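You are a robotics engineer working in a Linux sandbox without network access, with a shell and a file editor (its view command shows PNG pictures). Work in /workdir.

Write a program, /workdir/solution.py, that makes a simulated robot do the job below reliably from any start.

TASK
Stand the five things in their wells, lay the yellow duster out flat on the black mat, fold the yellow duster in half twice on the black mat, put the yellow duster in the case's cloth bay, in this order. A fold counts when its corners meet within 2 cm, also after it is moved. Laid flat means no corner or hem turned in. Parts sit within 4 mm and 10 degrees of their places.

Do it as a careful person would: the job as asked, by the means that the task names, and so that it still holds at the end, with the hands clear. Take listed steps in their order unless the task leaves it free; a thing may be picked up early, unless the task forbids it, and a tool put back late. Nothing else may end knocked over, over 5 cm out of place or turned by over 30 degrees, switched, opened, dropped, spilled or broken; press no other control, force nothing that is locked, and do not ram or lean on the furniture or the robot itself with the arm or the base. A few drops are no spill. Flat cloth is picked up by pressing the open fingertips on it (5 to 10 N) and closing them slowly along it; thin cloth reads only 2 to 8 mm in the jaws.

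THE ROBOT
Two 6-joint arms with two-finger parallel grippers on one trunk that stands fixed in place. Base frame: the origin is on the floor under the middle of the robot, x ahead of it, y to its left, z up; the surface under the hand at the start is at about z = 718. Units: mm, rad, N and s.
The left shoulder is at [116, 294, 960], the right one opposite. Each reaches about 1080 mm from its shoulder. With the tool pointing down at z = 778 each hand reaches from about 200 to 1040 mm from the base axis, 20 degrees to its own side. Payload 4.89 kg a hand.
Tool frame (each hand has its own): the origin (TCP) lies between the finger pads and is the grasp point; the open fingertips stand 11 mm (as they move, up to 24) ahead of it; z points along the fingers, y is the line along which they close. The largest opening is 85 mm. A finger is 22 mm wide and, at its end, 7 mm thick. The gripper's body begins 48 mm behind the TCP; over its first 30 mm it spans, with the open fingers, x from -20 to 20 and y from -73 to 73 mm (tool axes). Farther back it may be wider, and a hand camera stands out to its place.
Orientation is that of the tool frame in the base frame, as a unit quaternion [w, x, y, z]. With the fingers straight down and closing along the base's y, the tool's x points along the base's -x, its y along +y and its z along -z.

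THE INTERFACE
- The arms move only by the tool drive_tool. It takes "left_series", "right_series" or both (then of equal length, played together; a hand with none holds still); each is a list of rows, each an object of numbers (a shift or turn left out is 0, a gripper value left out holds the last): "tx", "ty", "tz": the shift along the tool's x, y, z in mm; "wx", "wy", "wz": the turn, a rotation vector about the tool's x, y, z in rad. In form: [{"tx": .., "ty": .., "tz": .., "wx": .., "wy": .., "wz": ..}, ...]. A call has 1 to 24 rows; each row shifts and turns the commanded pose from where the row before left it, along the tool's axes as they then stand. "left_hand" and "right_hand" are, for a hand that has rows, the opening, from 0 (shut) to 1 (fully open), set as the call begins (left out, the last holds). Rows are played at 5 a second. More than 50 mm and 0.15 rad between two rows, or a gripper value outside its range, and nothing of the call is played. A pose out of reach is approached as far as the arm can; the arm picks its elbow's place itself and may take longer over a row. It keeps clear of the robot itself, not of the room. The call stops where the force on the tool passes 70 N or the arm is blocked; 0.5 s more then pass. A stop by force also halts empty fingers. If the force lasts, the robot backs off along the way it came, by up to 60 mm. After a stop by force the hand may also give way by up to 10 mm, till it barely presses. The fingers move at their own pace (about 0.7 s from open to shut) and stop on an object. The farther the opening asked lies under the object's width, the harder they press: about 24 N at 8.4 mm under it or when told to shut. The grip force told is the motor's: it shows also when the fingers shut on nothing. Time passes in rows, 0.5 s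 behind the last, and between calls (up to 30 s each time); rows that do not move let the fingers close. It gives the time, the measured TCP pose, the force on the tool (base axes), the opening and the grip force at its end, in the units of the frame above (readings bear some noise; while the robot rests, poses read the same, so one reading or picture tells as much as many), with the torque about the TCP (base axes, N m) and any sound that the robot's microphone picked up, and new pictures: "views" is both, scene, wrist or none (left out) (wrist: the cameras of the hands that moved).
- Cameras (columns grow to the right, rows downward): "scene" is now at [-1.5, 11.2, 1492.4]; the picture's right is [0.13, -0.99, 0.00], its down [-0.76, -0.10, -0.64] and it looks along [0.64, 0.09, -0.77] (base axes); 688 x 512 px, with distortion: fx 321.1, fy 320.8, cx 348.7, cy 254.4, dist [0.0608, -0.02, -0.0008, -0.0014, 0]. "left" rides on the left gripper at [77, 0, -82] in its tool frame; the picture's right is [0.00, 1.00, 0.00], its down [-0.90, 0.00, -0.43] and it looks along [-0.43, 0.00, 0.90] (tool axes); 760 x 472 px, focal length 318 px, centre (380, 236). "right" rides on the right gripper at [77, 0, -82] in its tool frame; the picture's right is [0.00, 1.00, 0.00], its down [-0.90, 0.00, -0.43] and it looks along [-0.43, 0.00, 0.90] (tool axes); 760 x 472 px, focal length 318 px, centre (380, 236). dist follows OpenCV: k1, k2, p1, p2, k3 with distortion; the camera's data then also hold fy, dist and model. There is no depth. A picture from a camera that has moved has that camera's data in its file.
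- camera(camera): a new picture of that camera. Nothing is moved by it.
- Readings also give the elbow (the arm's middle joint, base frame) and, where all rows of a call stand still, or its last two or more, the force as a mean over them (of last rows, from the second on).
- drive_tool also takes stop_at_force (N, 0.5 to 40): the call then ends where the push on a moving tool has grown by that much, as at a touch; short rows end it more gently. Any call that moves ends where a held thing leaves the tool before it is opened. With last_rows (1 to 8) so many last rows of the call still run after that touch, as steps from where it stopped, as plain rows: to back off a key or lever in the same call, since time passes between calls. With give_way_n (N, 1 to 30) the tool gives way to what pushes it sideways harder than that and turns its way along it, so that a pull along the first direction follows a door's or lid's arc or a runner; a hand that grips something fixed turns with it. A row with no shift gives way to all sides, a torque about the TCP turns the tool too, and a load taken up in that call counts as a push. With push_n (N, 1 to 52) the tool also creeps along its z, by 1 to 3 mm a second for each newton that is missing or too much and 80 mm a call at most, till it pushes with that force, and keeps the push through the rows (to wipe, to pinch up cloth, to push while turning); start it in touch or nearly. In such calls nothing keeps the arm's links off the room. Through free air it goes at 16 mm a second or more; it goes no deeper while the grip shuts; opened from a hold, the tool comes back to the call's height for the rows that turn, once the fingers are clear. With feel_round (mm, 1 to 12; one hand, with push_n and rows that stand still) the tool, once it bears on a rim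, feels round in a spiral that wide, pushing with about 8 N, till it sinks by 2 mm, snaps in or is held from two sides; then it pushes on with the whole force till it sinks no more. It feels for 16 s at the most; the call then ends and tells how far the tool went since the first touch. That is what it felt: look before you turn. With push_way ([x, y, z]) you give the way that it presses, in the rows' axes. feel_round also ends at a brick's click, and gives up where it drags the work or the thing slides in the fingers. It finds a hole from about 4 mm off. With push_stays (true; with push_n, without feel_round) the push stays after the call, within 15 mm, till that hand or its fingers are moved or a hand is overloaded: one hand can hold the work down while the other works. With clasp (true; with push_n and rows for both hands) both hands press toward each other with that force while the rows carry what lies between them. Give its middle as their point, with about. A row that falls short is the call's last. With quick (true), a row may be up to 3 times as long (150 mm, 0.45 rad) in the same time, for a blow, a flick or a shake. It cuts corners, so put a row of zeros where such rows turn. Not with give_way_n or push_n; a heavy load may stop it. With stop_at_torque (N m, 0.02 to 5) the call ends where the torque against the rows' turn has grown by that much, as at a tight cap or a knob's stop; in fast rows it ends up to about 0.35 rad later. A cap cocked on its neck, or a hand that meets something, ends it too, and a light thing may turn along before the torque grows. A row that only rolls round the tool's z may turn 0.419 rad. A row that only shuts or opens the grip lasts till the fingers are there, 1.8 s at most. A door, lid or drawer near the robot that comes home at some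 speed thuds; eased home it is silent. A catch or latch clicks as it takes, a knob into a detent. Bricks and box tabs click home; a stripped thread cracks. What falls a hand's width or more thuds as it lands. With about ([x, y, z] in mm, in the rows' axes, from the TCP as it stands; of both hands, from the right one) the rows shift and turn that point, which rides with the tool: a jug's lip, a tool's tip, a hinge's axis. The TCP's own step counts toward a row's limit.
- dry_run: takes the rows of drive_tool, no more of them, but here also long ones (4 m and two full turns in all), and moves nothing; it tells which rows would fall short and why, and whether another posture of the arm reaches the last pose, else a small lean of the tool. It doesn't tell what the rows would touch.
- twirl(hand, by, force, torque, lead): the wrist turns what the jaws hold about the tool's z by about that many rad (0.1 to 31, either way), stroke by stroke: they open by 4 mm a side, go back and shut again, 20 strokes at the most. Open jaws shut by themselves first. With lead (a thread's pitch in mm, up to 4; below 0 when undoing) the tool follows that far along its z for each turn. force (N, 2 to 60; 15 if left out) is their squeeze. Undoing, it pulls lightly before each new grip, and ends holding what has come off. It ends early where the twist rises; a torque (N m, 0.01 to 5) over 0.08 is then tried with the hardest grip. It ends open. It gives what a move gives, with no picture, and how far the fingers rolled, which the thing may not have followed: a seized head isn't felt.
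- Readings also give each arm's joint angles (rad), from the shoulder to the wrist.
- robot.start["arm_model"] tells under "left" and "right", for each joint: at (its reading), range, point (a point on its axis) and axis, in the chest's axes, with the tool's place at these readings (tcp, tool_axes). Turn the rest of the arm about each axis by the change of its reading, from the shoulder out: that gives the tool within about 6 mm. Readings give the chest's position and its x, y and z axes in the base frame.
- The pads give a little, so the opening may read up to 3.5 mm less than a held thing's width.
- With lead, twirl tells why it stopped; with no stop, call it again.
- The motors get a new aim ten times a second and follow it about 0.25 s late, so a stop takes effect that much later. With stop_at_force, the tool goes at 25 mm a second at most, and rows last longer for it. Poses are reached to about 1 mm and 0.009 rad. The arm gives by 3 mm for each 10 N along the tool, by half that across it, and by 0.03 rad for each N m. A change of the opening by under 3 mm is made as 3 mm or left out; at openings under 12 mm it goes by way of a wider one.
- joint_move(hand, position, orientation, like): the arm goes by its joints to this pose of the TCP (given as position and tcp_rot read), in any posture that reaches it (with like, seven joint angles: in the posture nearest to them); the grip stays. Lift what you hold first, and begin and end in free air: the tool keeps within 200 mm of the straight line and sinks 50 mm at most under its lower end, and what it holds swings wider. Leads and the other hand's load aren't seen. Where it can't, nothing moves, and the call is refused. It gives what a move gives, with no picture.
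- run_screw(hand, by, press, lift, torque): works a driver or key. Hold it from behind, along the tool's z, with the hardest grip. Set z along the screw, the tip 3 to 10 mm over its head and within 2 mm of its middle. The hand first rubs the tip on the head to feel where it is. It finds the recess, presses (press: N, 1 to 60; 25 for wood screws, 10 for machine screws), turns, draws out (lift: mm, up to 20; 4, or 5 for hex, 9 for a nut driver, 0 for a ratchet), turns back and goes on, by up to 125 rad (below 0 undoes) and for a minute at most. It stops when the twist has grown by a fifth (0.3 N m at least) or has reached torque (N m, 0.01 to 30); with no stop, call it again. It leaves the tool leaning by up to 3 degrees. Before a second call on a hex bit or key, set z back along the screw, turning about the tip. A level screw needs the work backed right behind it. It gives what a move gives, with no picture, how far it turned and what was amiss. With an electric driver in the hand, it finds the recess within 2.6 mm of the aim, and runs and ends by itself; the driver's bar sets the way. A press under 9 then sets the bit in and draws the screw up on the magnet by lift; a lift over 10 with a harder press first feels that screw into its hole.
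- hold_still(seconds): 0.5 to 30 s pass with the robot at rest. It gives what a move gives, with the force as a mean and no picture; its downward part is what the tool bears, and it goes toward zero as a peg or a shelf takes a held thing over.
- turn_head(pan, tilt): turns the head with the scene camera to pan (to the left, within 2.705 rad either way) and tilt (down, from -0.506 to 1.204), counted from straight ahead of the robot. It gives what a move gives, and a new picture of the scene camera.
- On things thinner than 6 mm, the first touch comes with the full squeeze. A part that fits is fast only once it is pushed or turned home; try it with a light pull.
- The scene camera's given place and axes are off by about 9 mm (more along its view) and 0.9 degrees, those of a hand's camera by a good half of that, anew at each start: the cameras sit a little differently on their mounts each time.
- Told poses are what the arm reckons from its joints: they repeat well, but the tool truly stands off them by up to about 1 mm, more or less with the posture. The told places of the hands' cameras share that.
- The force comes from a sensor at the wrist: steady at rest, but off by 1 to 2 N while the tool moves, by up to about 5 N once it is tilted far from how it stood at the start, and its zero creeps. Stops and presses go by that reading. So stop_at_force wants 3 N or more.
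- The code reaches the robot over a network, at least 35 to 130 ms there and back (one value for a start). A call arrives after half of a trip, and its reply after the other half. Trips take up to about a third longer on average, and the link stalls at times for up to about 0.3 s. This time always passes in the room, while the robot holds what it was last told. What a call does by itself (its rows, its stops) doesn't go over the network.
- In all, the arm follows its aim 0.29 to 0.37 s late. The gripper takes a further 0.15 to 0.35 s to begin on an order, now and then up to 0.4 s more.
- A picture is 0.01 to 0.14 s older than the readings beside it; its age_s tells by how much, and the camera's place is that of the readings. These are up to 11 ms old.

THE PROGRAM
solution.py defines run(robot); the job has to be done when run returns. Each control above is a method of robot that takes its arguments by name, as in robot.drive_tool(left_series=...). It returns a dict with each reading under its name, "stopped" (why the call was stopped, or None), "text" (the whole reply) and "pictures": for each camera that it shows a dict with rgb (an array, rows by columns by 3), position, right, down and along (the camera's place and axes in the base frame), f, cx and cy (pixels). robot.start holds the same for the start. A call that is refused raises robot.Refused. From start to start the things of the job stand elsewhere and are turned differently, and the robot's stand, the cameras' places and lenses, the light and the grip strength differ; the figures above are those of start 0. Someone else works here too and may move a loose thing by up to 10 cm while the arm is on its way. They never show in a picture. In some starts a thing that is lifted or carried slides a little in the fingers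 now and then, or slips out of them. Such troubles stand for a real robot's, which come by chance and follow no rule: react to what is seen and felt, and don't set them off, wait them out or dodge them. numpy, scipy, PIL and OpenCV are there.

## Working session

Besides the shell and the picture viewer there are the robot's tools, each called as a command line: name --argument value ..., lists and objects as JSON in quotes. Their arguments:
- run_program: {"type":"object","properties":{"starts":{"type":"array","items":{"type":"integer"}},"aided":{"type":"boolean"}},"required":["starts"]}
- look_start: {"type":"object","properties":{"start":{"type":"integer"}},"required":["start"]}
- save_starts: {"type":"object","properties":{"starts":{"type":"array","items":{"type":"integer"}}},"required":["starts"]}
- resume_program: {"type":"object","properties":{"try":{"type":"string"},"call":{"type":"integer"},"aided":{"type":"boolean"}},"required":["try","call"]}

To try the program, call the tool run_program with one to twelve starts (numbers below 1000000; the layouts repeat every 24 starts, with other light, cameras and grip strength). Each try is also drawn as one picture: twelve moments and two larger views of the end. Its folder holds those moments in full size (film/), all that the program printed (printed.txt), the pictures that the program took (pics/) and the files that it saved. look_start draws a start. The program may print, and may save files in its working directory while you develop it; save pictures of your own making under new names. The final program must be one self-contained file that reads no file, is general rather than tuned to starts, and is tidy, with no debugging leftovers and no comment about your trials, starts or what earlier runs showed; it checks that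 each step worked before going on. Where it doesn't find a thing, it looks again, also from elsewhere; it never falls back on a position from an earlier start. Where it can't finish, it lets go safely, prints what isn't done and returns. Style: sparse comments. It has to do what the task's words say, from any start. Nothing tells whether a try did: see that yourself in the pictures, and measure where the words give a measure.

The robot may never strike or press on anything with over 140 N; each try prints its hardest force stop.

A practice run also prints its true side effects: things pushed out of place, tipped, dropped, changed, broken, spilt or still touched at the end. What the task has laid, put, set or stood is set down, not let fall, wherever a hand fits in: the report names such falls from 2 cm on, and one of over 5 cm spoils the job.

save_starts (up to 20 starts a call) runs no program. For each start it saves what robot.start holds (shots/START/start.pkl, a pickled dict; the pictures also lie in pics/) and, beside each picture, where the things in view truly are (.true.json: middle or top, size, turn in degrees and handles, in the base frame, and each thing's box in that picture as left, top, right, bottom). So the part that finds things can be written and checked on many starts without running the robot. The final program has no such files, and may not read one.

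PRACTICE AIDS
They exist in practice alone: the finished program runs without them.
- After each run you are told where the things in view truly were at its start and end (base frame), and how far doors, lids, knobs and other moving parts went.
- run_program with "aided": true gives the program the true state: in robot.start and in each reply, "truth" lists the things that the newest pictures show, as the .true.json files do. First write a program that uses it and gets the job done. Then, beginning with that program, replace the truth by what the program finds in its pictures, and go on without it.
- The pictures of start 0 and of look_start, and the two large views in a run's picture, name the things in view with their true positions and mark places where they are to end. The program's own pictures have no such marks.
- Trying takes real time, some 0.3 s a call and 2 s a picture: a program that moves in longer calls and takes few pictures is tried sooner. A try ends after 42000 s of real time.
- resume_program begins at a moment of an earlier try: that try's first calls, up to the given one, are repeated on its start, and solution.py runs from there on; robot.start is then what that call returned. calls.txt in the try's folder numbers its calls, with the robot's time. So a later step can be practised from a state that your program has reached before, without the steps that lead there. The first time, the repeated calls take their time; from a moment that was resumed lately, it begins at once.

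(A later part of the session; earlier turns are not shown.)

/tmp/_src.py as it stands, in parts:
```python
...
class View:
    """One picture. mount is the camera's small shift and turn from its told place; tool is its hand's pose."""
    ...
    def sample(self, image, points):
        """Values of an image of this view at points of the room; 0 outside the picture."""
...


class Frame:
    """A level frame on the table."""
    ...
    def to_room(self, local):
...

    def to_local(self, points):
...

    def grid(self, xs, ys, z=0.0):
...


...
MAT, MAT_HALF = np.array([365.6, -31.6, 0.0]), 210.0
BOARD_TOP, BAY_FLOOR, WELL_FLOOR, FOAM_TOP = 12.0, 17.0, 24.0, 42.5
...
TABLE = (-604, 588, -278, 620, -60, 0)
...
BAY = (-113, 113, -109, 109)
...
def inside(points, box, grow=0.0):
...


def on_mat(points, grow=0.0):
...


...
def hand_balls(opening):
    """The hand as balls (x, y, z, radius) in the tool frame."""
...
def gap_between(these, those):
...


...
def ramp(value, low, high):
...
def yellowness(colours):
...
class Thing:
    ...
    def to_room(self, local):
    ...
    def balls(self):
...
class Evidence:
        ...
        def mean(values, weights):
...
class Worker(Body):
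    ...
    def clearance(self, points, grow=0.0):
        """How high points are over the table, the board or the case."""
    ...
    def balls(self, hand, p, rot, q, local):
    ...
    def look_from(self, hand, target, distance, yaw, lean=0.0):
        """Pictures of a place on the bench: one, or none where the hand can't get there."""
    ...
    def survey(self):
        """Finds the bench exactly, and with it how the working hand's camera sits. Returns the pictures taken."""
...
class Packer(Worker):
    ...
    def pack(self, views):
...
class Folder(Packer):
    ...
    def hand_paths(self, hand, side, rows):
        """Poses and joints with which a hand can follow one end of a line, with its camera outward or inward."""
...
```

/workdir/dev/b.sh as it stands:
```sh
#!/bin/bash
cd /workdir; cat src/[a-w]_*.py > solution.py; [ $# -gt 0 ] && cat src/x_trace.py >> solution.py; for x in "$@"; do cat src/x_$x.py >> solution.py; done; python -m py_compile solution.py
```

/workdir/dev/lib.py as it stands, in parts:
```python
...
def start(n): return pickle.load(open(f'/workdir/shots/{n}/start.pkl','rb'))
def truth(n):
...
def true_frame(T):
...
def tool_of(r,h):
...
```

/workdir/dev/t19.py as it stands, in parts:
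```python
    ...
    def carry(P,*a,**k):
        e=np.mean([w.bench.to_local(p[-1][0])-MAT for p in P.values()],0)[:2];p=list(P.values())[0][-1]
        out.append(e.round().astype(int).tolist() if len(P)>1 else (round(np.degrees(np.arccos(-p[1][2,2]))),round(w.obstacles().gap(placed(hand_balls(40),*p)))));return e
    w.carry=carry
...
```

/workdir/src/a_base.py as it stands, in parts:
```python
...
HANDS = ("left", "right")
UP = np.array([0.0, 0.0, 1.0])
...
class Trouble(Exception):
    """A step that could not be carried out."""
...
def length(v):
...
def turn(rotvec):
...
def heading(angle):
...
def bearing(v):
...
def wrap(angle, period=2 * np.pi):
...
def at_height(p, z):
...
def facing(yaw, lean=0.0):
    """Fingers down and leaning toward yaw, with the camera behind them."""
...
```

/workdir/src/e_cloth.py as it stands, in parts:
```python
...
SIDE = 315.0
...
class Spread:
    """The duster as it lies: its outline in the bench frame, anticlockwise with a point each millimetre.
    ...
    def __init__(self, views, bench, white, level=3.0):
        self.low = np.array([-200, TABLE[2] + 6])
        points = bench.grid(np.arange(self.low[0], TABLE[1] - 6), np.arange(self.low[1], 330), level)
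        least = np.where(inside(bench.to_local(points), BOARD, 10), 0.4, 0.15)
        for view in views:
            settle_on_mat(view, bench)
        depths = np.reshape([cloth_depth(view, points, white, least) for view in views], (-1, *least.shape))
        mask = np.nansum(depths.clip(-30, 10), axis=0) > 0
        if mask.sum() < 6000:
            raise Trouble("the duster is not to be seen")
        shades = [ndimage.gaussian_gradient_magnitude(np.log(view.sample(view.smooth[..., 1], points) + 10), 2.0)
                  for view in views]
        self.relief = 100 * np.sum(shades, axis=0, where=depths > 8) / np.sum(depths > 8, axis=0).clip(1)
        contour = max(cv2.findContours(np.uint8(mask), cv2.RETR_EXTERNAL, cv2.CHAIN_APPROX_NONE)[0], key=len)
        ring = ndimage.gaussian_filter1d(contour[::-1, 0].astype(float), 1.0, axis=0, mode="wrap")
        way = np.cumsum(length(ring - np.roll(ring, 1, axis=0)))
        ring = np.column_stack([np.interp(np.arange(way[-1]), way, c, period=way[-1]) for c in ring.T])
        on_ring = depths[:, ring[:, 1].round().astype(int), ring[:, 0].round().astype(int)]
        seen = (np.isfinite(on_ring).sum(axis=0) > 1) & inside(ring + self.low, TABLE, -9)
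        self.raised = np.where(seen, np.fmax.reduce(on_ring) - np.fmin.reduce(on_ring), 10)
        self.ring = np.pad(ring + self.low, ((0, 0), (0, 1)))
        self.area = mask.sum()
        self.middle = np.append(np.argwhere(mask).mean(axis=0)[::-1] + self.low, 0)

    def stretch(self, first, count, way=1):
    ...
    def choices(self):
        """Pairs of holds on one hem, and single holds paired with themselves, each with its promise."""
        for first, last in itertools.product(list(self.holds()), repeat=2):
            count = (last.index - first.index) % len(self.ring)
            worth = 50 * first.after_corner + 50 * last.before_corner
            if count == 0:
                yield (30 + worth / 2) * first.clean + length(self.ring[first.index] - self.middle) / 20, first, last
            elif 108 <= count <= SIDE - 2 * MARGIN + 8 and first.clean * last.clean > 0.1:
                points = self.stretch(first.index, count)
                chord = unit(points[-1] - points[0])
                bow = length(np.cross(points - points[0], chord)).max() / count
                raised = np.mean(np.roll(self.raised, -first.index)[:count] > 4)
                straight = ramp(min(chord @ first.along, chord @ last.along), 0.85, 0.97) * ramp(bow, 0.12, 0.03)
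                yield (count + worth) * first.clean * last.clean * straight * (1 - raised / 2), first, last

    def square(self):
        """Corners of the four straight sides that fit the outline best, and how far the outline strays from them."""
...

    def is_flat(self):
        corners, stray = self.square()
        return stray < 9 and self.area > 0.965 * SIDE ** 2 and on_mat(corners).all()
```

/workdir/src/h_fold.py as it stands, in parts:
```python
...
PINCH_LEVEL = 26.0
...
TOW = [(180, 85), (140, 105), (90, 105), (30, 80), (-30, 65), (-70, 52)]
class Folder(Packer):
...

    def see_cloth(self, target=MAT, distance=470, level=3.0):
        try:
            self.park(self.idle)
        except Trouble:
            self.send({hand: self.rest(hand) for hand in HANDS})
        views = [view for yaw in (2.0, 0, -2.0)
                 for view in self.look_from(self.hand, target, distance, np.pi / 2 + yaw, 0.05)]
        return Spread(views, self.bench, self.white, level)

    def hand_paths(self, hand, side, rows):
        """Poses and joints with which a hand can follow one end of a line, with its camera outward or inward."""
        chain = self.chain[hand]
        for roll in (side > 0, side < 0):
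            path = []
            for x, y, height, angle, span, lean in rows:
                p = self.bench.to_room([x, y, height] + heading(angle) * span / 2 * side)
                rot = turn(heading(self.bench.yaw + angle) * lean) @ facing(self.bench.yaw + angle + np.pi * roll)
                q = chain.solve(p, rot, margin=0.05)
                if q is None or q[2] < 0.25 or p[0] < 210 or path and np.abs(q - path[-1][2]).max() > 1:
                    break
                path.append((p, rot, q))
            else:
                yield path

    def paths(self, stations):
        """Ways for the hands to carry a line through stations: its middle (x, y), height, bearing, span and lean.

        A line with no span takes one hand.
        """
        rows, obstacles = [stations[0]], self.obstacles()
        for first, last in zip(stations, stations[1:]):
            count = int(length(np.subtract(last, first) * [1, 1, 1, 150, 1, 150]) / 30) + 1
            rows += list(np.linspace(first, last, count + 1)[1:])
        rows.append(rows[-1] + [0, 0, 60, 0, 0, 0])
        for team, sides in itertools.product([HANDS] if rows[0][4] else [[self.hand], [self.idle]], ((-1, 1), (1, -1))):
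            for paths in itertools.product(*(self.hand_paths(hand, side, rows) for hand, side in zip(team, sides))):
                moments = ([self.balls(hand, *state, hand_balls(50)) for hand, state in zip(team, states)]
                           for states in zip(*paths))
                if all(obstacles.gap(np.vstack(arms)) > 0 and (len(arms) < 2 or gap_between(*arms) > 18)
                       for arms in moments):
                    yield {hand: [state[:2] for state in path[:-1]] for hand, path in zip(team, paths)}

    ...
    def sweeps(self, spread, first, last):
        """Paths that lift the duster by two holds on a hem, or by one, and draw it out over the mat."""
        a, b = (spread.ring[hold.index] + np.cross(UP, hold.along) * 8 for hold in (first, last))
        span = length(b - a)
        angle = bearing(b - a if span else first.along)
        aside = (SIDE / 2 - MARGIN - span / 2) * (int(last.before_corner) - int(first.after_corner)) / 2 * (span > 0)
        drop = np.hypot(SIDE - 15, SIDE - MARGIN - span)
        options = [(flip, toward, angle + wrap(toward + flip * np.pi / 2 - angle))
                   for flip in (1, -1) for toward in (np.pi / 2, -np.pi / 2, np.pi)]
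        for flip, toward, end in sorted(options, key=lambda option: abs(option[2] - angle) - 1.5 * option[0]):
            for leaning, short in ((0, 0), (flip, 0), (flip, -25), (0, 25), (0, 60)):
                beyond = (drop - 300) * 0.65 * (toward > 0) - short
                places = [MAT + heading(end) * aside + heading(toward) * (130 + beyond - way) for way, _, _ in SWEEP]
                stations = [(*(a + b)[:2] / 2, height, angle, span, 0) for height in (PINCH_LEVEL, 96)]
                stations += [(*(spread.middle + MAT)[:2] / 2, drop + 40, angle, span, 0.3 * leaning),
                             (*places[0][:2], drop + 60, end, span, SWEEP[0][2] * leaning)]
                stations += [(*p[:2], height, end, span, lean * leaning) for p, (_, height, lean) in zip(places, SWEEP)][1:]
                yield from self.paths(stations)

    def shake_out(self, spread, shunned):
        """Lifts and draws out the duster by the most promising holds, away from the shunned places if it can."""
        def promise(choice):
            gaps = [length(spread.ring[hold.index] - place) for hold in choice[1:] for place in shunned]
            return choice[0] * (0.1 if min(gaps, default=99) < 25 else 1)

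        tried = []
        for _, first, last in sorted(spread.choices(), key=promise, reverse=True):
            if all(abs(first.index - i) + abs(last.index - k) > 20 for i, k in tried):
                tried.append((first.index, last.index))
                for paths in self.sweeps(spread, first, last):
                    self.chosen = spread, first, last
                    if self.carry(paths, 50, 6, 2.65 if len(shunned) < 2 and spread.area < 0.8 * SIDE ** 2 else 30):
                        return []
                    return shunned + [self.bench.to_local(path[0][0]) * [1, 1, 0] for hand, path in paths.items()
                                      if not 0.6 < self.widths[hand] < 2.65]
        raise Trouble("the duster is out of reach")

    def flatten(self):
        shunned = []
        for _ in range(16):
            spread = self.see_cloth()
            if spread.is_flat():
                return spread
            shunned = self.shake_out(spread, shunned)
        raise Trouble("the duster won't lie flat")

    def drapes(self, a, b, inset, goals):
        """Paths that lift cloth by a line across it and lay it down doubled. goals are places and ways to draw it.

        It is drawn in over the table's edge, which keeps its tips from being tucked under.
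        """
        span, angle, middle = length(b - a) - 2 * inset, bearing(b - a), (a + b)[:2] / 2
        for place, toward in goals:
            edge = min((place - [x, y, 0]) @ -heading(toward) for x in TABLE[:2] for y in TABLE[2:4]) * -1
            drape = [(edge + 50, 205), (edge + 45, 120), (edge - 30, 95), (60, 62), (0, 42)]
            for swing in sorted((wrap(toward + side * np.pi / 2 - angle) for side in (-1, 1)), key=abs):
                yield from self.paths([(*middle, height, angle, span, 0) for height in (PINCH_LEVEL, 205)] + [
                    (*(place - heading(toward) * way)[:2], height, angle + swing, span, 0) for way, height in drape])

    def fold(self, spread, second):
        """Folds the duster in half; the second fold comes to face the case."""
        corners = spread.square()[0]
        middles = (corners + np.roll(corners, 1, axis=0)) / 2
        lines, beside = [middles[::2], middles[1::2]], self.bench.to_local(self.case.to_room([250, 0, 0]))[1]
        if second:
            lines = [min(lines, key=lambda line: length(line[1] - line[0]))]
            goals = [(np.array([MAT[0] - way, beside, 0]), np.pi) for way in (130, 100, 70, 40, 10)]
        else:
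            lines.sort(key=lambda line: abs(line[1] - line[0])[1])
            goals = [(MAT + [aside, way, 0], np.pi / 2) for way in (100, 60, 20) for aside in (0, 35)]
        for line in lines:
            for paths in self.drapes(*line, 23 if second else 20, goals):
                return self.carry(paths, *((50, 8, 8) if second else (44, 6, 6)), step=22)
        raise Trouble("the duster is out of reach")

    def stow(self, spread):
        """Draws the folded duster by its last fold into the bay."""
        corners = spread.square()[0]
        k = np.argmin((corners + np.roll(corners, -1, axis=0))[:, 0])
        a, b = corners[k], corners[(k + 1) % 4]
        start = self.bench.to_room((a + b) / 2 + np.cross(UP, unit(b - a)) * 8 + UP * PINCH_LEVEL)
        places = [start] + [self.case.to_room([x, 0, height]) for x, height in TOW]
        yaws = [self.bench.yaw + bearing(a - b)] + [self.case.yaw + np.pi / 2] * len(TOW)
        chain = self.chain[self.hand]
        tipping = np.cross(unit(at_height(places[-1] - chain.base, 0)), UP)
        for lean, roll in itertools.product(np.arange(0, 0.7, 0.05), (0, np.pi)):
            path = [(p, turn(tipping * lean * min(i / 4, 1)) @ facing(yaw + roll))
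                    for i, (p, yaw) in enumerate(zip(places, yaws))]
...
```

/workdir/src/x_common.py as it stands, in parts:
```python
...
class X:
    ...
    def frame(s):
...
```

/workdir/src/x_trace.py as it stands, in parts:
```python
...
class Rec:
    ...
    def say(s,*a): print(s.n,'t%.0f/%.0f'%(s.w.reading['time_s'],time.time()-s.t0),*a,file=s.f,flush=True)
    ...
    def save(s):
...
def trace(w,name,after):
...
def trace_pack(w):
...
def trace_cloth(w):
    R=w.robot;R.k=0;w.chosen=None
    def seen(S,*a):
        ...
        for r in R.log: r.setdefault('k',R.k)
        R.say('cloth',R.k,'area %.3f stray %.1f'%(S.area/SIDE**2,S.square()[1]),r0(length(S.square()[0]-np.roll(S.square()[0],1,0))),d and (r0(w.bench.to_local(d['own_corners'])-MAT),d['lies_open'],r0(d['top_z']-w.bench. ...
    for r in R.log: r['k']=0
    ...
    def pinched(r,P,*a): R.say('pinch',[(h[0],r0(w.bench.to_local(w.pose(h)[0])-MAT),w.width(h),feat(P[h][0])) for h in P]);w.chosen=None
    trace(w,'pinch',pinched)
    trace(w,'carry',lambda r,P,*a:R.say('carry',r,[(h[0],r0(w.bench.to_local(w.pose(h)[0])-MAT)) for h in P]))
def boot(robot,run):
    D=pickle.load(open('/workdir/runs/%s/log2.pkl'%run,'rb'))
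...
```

```bash
cd /workdir && cat > dev/t20.py <<'EOF'
exec(open('/workdir/dev/lib.py').read())
class R: pass
N=len(hand_balls(50))
for n in (0,12,22,20):
    r=R();r.start=start(n);w=Folder(r);w.bench=w.case=true_frame(truth(n));print(n,w.bench.to_room(MAT),np.degrees(w.bench.yaw),[(w.bench.to_local(w.chain[h].base)-MAT).round() for h in HANDS])
    for x in (-130,0,130,270):
        out=[]
        for ang in (-30,0,30,60,90,120):
            P=[next(w.hand_paths(h,s,[(*(MAT+[x,22,0])[:2],100,np.radians(ang),114,0)]),None) for h,s in zip(HANDS,(-1,1))]
            if None in P: out.append((ang,'-'));continue
            B=[w.balls(h,*p[0],hand_balls(50)) for h,p in zip(HANDS,P)]
            G=length(B[0][:,None,:3]-B[1][:,:3])-B[0][:,3:]-B[1][:,3];out.append((ang,round(G.min()),(np.array(np.unravel_index(G.argmin(),G.shape))-N).tolist()))
        print(x,*out)
EOF
python dev/t20.py
```

```text
0 [631.3   10.81 718.  ] -131.0 [array([  66., -700.,  242.]), array([ 700., -149.,  242.])]
-130 (-30, -26, [13, -3]) (0, 13, [15, -3]) (30, 27, [17, -3]) (60, 22, [17, -3]) (90, 18, [17, -3]) (120, -26, [17, 14])
0 (-30, -11, [13, -3]) (0, 20, [16, -3]) (30, 26, [17, -3]) (60, 21, [17, -3]) (90, 15, [17, 14]) (120, -33, [17, 14])
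130 (-30, 1, [15, -3]) (0, 26, [16, -3]) (30, 24, [17, -3]) (60, 19, [17, -3]) (90, 4, [17, 14]) (120, -43, [17, 13])
270 (-30, 14, [15, -3]) (0, 27, [17, -3]) (30, 22, [17, -3]) (60, 18, [17, -3]) (90, -12, [17, 14]) (120, -59, [17, 13])
12 [598.3  -81.19 722.  ] -131.0 [array([ -25., -735.,  238.]), array([ 609., -184.,  238.])]
-130 (-30, -14, [13, -3]) (0, 19, [16, -3]) (30, 26, [17, -3]) (60, 21, [17, -3]) (90, 14, [17, 14]) (120, -35, [17, 14])
0 (-30, -2, [15, -3]) (0, 24, [16, -3]) (30, 24, [17, -3]) (60, 20, [17, -3]) (90, 4, [17, 14]) (120, -44, [17, 13])
130 (-30, 10, [15, -3]) (0, 28, [17, -3]) (30, 23, [17, -3]) (60, 19, [17, -3]) (90, -10, [17, 14]) (120, -58, [17, 13])
270 (-30, 19, [16, -3]) (0, 26, [17, -3]) (30, 21, [17, -3]) (60, 14, [17, 14]) (90, -31, [17, 14]) (120, -78, [17, 13])
22 [595.14 126.83 722.  ] -135.0 [array([ 171., -586.,  238.]), array([765.,   8., 238.])]
-130 (-30, -47, [14, -3]) (0, -1, [15, -3]) (30, 24, [16, -3]) (60, 24, [17, -3]) (90, 20, [17, -3]) (120, '-')
0 (-30, -31, [13, -3]) (0, 10, [15, -3]) (30, 28, [-6, -6]) (60, 23, [17, -3]) (90, 18, [17, -3]) (120, -12, [17, 14])
130 (-30, -13, [13, -3]) (0, 20, [16, -3]) (30, 26, [17, -3]) (60, 21, [17, -3]) (90, 18, [17, -3]) (120, -18, [17, 14])
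270 (-30, 3, [15, -3]) (0, 26, [16, -3]) (30, 24, [17, -3]) (60, 19, [17, -3]) (90, 17, [17, -3]) (120, -26, [17, 14])
20 [ 589.55 -565.83  727.  ] -133.0 [array([ -360., -1060.,   233.]), array([ 254., -487.,  233.])]
-130 (-30, '-') (0, '-') (30, '-') (60, '-') (90, '-') (120, '-')
0 (-30, '-') (0, '-') (30, '-') (60, '-') (90, '-') (120, '-')
130 (-30, '-') (0, '-') (30, '-') (60, '-') (90, '-') (120, '-')
270 (-30, '-') (0, '-') (30, '-') (60, '-') (90, '-') (120, '-')
```

```bash
cd /workdir && python - <<'EOF'
s=open('src/h_fold.py').read()
s=s.replace('''                rot = turn(heading(self.bench.yaw + angle) * lean) @ facing(self.bench.yaw + angle + np.pi * roll)
''','''                splay = side * 0.11 * ramp(span, 260, 150) * (span > 0)
                rot = turn(UP * (self.bench.yaw + angle)) @ turn([lean, splay, 0]) @ facing(np.pi * roll)
''').replace("gap_between(*arms) > 18","gap_between(*arms) > 32")
open('src/h_fold.py','w').write(s)
s=open('src/e_cloth.py').read()
s=s.replace('108 <= count','96 <= count')
open('src/e_cloth.py','w').write(s)
EOF
python dev/t19.py
```

```text
0 [0, 100] the duster is out of reach | 1 [0, 100] [-130, 32] (0, 12) | 2 [0, 100] the duster is out of reach | 3 [0, 100] the duster is out of reach | 4 [0, 100] the duster is out of reach | 5 [0, 100] the duster is out of reach | 6 [0, 100] [-130, 32] (0, 12) | 7 [0, 100] the duster is out of reach | 8 [0, 100] the duster is out of reach | 9 [0, 100] [-130, 32] (0, 12) | 10 [0, 100] the duster is out of reach | 11 [0, 100] the duster is out of reach | 12 [0, 100] the duster is out of reach | 13 [0, 100] the duster is out of reach | 14 [0, 100] the duster is out of reach | 15 [0, 100] the duster is out of reach | 16 [0, 100] the duster is out of reach | 17 [0, 100] the duster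 is out of reach | 18 [0, 100] [-130, 32] (0, 12) | 19 [35, 100] the duster is out of reach | 20 the duster is out of reach | 21 [0, 100] [-130, 32] (0, 12) | 22 [0, 100] [-130, 32] (0, 12) | 23 [0, 100] [-100, 32] (0, 12) | 24 [0, 100] the duster is out of reach | 25 [0, 100] [-130, 32] (0, 12) | 35 [0, 100] the duster is out of reach | 43 [35, 100] the duster is out of reach | 44 [0, 100] the duster is out of reach | 47 [0, 100] the duster is out of reach | 48 [0, 100] the duster is out of reach | 49 [0, 100] [-130, 32] (0, 12) | 59 [0, 100] the duster is out of reach | 67 [35, 100] the duster is out of reach | 68 [0, 100] the duster is out of reach | 71 [0, 100] [-100, 32] (0, 12) | 92 [0, 100] the duster is out of reach | 116 [0, 100] the duster is out of reach | 1000 [0, 100] the duster is out of reach | 1001 [0, 100] the duster is out of reach | 1002 [0, 100] [-130, 32] (0, 12) | 1003 [0, 100] [-130, 32] (0, 12) | 1004 [0, 100] the duster is out of reach | 1005 [0, 100] [-130, 32] (0, 12) | 1006 [0, 100] [-130, 32] (0, 12) | 1007 [0, 100] [-100, 32] (0, 12) | 1008 [0, 100] the duster is out of reach | 1009 [0, 100] [-130, 32] (0, 12) | 
```

```bash
cd /workdir && python - <<'EOF'
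s=open('src/h_fold.py').read()
s=s.replace('''            edge = min((place - [x, y, 0]) @ -heading(toward) for x in TABLE[:2] for y in TABLE[2:4]) * -1
            drape = [(edge + 50, 205), (edge + 45, 120), (edge - 30, 95), (60, 62), (0, 42)]
''','''            track = Frame(place, toward).grid(-np.arange(900), [-span / 2, span / 2])
            edge = inside(track, TABLE).sum(axis=1).max()
            drape = [(edge + 50, 205), (edge + 45, 120), (edge - 40, 95), (60, 62), (0, 42)]
''').replace('''            goals = [(np.array([MAT[0] - way, beside, 0]), np.pi) for way in (130, 100, 70, 40, 10)]
''','''            goals = [(np.array([MAT[0] - way, beside - 15, 0]), np.radians(toward))
                     for way in (100, 60, 20) for toward in (160, 150, 140, 110)]
''')
open('src/h_fold.py','w').write(s)
EOF
sed -i 's/out.append(e.round().astype(int).tolist() if/out.append((e.round().astype(int).tolist(),round(np.degrees(bearing(p[1][:,1])-w.bench.yaw)%180)) if/' dev/t19.py; python dev/t19.py
```

```text
0 ([0, 100], 90) ([-100, 17], 160) (0, 12) | 1 ([0, 100], 90) ([-100, 17], 160) (0, 12) | 2 ([0, 100], 90) ([-100, 17], 160) (0, 12) | 3 ([0, 100], 90) ([-100, 17], 160) (3, 11) | 4 ([0, 100], 90) ([-100, 17], 160) (0, 12) | 5 ([0, 100], 90) ([-100, 17], 160) (0, 12) | 6 ([0, 100], 90) ([-100, 17], 160) (0, 12) | 7 ([0, 100], 90) ([-100, 17], 160) (0, 12) | 8 ([0, 100], 90) ([-100, 17], 160) (0, 12) | 9 ([0, 100], 90) ([-100, 17], 160) (0, 12) | 10 ([0, 100], 90) ([-100, 17], 160) (0, 12) | 11 ([0, 100], 90) ([-100, 17], 160) (0, 12) | 12 ([0, 100], 90) ([-100, 17], 160) (0, 12) | 13 ([0, 100], 90) ([-100, 17], 160) (0, 12) | 14 ([0, 100], 90) ([-100, 17], 160) (0, 12) | 15 ([0, 100], 90) ([-100, 17], 160) (3, 11) | 16 ([0, 100], 90) the duster is out of reach | 17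 ([0, 100], 90) ([-100, 17], 160) (0, 12) | 18 ([0, 100], 90) ([-100, 17], 160) (0, 12) | 19 ([35, 100], 90) ([-100, 17], 160) (9, 10) | 20 the duster is out of reach | 21 ([0, 100], 90) ([-100, 17], 160) (0, 12) | 22 ([0, 100], 90) ([-100, 17], 160) (0, 12) | 23 ([0, 100], 90) ([-100, 17], 160) (0, 12) | 24 ([0, 100], 90) ([-100, 17], 160) (0, 12) | 25 ([0, 100], 90) ([-100, 17], 160) (0, 12) | 35 ([0, 100], 90) ([-100, 17], 160) (0, 12) | 43 ([35, 100], 90) ([-100, 17], 160) (9, 10) | 44 ([0, 100], 90) ([-100, 17], 160) (0, 12) | 47 ([0, 100], 90) ([-100, 17], 160) (11, 9) | 48 ([0, 100], 90) ([-100, 17], 160) (0, 12) | 49 ([0, 100], 90) ([-100, 17], 160) (0, 12) | 59 ([0, 100], 90) ([-100, 17], 160) (0, 12) | 67 ([35, 100], 90) ([-100, 17], 160) (9, 10) | 68 ([0, 100], 90) ([-100, 17], 160) (0, 12) | 71 ([0, 100], 90) ([-100, 17], 160) (0, 12) | 92 ([0, 100], 90) ([-100, 17], 160) (3, 11) | 116 ([0, 100], 90) ([-100, 17], 160) (0, 12) | 1000 ([0, 100], 90) ([-100, 17], 160) (9, 10) | 1001 ([0, 100], 90) ([-100, 17], 160) (0, 12) | 1002 ([0, 100], 90) ([-100, 17], 160) (0, 12) | 1003 ([0, 100], 90) ([-100, 17], 160) (0, 12) | 1004 ([0, 100], 90) ([-100, 17], 160) (0, 12) | 1005 ([0, 100], 90) ([-100, 17], 160) (0, 12) | 1006 ([0, 100], 90) ([-100, 17], 160) (0, 12) | 1007 ([0, 100], 90) ([-100, 17], 160) (0, 12) | 1008 ([0, 100], 90) ([-100, 17], 160) (0, 12) | 1009 ([0, 100], 90) ([-100, 17], 160) (0, 12) | 
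```

```bash
cd /workdir && cat > dev/t21.py <<'EOF'
exec(open('/workdir/dev/lib.py').read())
for d in sorted(glob.glob('/workdir/runs/02[246]_*')):
    D=pickle.load(open(d+'/log2.pkl','rb'))
    if 'white' not in D: continue
    F=Frame(*D['bench']);wh=D['white'];V=[View(p,D['mount'][c],tool_of(r,c),r[c+'_width']) for r in D['log'][:5] for c,p in r['pictures'].items()]
    B=F.grid(np.arange(-270,130,5),np.arange(-230,-135,5),12)
    b=np.vstack([v.sample(v.smooth,B)[v.sample(v.clear,B)>.5] for v in V])*wh.mean()/wh
    M=F.grid(np.arange(200,540,3),np.arange(-200,150,3),12);c=V[1].sample(V[1].smooth,M)*wh.mean()/wh;c=c[ndimage.binary_erosion(yellowness(c)>.2,iterations=2)]
    f=lambda c:(np.percentile(yellowness(c),[2,50,90]),np.percentile((c[:,1]-c[:,2])/(c[:,0]-c[:,2]+1),[2,50,80]))
    print(d[-11:],wh.round(),'cloth',*f(c),'board',*f(b))
EOF
python dev/t21.py
```

```text
/022_start1 [182. 171. 165.] cloth [0.32 0.48 0.54] [0.52 0.74 0.82] board [-0.46  0.13  0.15] [-0.18  0.36  0.38]
022_start10 [187. 177. 174.] cloth [0.3  0.49 0.56] [0.55 0.78 0.84] board [-0.56  0.12  0.16] [-1.03  0.36  0.4 ]
022_start14 [214. 204. 199.] cloth [0.34 0.5  0.55] [0.55 0.78 0.83] board [-0.41  0.12  0.14] [-2.66  0.37  0.38]
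022_start19 [198. 189. 184.] cloth [0.32 0.49 0.55] [0.52 0.76 0.81] board [-0.49  0.13  0.16] [-2.32  0.38  0.4 ]
022_start21 [205. 187. 181.] cloth [0.33 0.49 0.55] [0.54 0.77 0.83] board [-0.47  0.14  0.16] [-0.1   0.39  0.41]
022_start22 [174. 167. 160.] cloth [0.29 0.46 0.53] [0.51 0.72 0.79] board [-0.53  0.12  0.14] [-1.82  0.35  0.39]
/024_start0 [168. 156. 148.] cloth [0.33 0.5  0.56] [0.53 0.76 0.8 ] board [-0.55  0.14  0.17] [-1.44  0.38  0.41]
/024_start1 [182. 171. 165.] cloth [0.32 0.48 0.54] [0.51 0.74 0.82] board [-0.44  0.13  0.15] [-0.57  0.36  0.38]
024_start16 [182. 172. 168.] cloth [0.3  0.47 0.54] [0.51 0.73 0.8 ] board [-0.47  0.13  0.14] [0.15 0.36 0.38]
/024_start2 [227. 215. 205.] cloth [0.3  0.47 0.55] [0.54 0.76 0.82] board [-0.53  0.14  0.17] [-4.48  0.38  0.4 ]
024_start22 [174. 167. 159.] cloth [0.29 0.46 0.53] [0.51 0.72 0.79] board [-0.53  0.12  0.14] [-1.78  0.35  0.39]
/024_start3 [200. 187. 180.] cloth [0.3  0.49 0.56] [0.49 0.77 0.83] board [-0.47  0.13  0.16] [0.05 0.38 0.41]
/026_start1 [182. 171. 165.] cloth [0.32 0.48 0.54] [0.51 0.74 0.82] board [-0.46  0.13  0.15] [-0.21  0.36  0.38]
026_start16 [182. 172. 168.] cloth [0.3  0.47 0.53] [0.51 0.73 0.79] board [-0.47  0.13  0.14] [0.13 0.36 0.38]
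/026_start2 [227. 215. 205.] cloth [0.3  0.47 0.55] [0.55 0.77 0.82] board [-0.53  0.14  0.17] [-4.25  0.38  0.4 ]
026_start29 [223. 224. 216.] cloth [0.26 0.48 0.54] [0.53 0.78 0.84] board [-0.54  0.13  0.15] [-1.44  0.39  0.46]
026_start31 [188. 193. 192.] cloth [0.3  0.49 0.55] [0.51 0.74 0.82] board [-0.37  0.14  0.15] [0.22 0.38 0.4 ]
026_start36 [184. 166. 159.] cloth [0.3  0.47 0.54] [0.54 0.75 0.82] board [-0.52  0.14  0.16] [-0.01  0.38  0.4 ]
```

```bash
cd /workdir && python - <<'EOF'
s=open('src/e_cloth.py').read()
s=s.replace("BOARD, 10), 0.4, 0.15)","BOARD, 10), 0.28, 0.15)")
s=s.replace('''        self.area = mask.sum()
        self.middle = np.append(np.argwhere(mask).mean(axis=0)[::-1] + self.low, 0)
''','''        filled = np.argwhere(cv2.fillPoly(np.zeros(mask.shape, np.uint8), [contour], 1))
        self.share = len(filled) / SIDE ** 2
        self.middle = np.append(filled.mean(axis=0)[::-1] + self.low, 0)
''')
s=s[:s.index('    def is_flat')]+'''    def folds(self):
        """How many times the duster is neatly halved: 0 if it lies flat, None if it is in disorder."""
        corners, stray = self.square()
        sides = np.sort(length(corners - np.roll(corners, 1, axis=0)))
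        if stray < 9 and self.share > 0.965:
            return 0
        if stray < 11 and np.abs(sides - [160, 160, 318, 318]).max() < 10:
            return 1
        if stray < 11 and np.abs(sides - 161).max() < 10:
            return 2
        return None
'''
open('src/e_cloth.py','w').write(s)
s=open('src/h_fold.py').read()
s=s.replace("def hand_paths(self, hand, side, rows):","def hand_paths(self, hand, side, splay, rows):")
s=s.replace('''                splay = side * 0.11 * ramp(span, 260, 150) * (span > 0)
''','').replace("turn([lean, splay, 0])","turn([lean, splay * side, 0])")
s=s.replace('''        for team, sides in itertools.product([HANDS] if rows[0][4] else [[self.hand], [self.idle]], ((-1, 1), (1, -1))):
            for paths in itertools.product(*(self.hand_paths(hand, side, rows) for hand, side in zip(team, sides))):
''','''        teams = [(HANDS, splay) for splay in (0, 0.1, 0.2)] if rows[0][4] else [([self.hand], 0), ([self.idle], 0)]
        for (team, splay), sides in itertools.product(teams, ((-1, 1), (1, -1))):
            for paths in itertools.product(*(self.hand_paths(*end, splay, rows) for end in zip(team, sides))):
''')
s=s.replace('''    def see_cloth(self, target=MAT, distance=470, level=3.0):
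''','''    def floor(self, point):
        """Height over the table of what lies under a point of the bench frame."""
        return -self.clearance(self.bench.to_room([at_height(point, 0)]))[0]

    def see_cloth(self, target):
''').replace("self.look_from(self.hand, target, distance,","self.look_from(self.hand, target, 470 if on_mat(target) else 380,").replace('''        return Spread(views, self.bench, self.white, level)
''','''        return Spread(views, self.bench, self.white, 3 + np.clip(self.floor(target), 0, BAY_FLOOR))

    def find_cloth(self, first=MAT):
        for target in (first, self.bench.to_local(self.case.origin), MAT, MAT + [0, 200, 0], np.array([0, -170, 0])):
            with contextlib.suppress(Trouble):
                spread = self.see_cloth(target)
                return spread if length(spread.middle - target) < 160 else self.see_cloth(spread.middle)
        raise Trouble("the duster is not to be seen")
''')
s=s.replace("for height in (PINCH_LEVEL, 96)]","for height in (level, level + 70)]").replace('''        options = [(flip''','''        level = PINCH_LEVEL + max(min(self.floor(a), self.floor(b)), 0)
        options = [(flip''').replace("spread.area < 0.8 * SIDE ** 2","spread.share < 0.7")
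a=s.index('    def flatten');b=s.index('    def drapes')
s=s[:a]+s[b:]
s=s.replace('''        yaws = [self.bench.yaw + bearing(a - b)] + [self.case.yaw + np.pi / 2] * len(TOW)
''','''        askew = wrap(self.bench.yaw + bearing(a - b) - self.case.yaw - np.pi / 2)
        yaws = self.case.yaw + np.pi / 2 + askew * ramp(np.arange(len(places)), 3, 0)
''')
s+='''
    def fold_and_stow(self):
        """Goes on from what each look shows, and begins anew from the flat duster where a step has gone wrong."""
        made, shunned, target = -1, [], MAT
        for _ in range(45):
            spread = self.find_cloth(target)
            folds, target = spread.folds(), MAT
            if folds == made == 2 and inside(self.case.to_local(self.bench.to_room(spread.ring)), BAY).all():
                return
            made = folds if folds is not None and folds <= made + 1 and on_mat(spread.ring).all() else -1
            try:
                if made < 0:
                    shunned = self.shake_out(spread, shunned)
                elif made < 2:
                    self.fold(spread, made == 1)
                elif self.stow(spread):
                    target = self.bench.to_local(self.case.to_room([30, 0, 0]))
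            except Trouble as trouble:
                print(f"Looking again: {trouble}.")
        raise Trouble("the duster won't lie flat" if made < 0 else "the duster won't stay folded")
'''
open('src/h_fold.py','w').write(s)
s=open('src/x_trace.py').read()
s=s.replace("S.area/SIDE**2","S.share").replace("R.say('cloth',R.k,","R.say('cloth',R.k,S.folds(),")
s=s.replace('''    trace(w,'pinch',pinched)
''','''    trace(w,'pinch',pinched)
    for n in('fold','stow','shake_out','send'): trace(w,n,lambda *a:0)
''')
open('src/x_trace.py','w').write(s)
EOF
sed -i 's/S.area\/SIDE\*\*2/S.share/' dev/cl.py
cat > src/x_all.py <<'EOF'
def run(robot):
    R=robot=Rec(robot);w=robot.w=Folder(robot);trace_pack(w)
    try:
        try: w.pack(w.survey())
        except Trouble as e: print('PACK',e)
        trace_cloth(w);w.fold_and_stow();print('DONE')
    except Exception: print(traceback.format_exc()[-400:])
    robot.say('end');robot.save()
EOF
cat > dev/ct.sh <<'EOF'
#!/bin/bash
# compact cloth trace
cd /workdir; for d in runs/$1; do echo; echo -n "${d#runs/}: "; python - $d <<'PY'
import sys,re,ast
on=False
for l in open(sys.argv[1]+'/trace.txt'):
    p=l.split(None,2)[2].strip()
    if p.startswith('cloth'):
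        on=True;m=re.match(r'cloth (\d+) (\S+) area (\S+) stray (\S+) (\[.*?\]) (.*)',p);T=ast.literal_eval(m[6]) or (0,0,0,(0,0));a=float(m[3])
        neat=m[2]!='None' or float(m[4])<14
        print(' #%s:%.2f'%(m[1],a)+((' F%s s%s %s'%(m[2][0],m[4],m[5].replace(' ',''))+(' open%s top%s'%T[1:3] if a>.8 else ' MIS%s'%T[3][a<.4])) if neat else ''),end='')
    elif p.startswith('pinch'): print(' <'+','.join(str(x[2]) for x in ast.literal_eval(p[6:]))+'>',end='')
    elif p.startswith('carry False'): print('x',end='')
    elif p.startswith('end'): print(' end',l.split()[1],end='')
    elif on and not p.startswith('carry'): print(' {%s %s}'%(l.split()[0],p[:90]),end='')
PY
done
EOF
chmod +x dev/ct.sh; python dev/t19.py | tr '|' '\n' | grep -c "out of"; dev/b.sh all
```

```text
1
```

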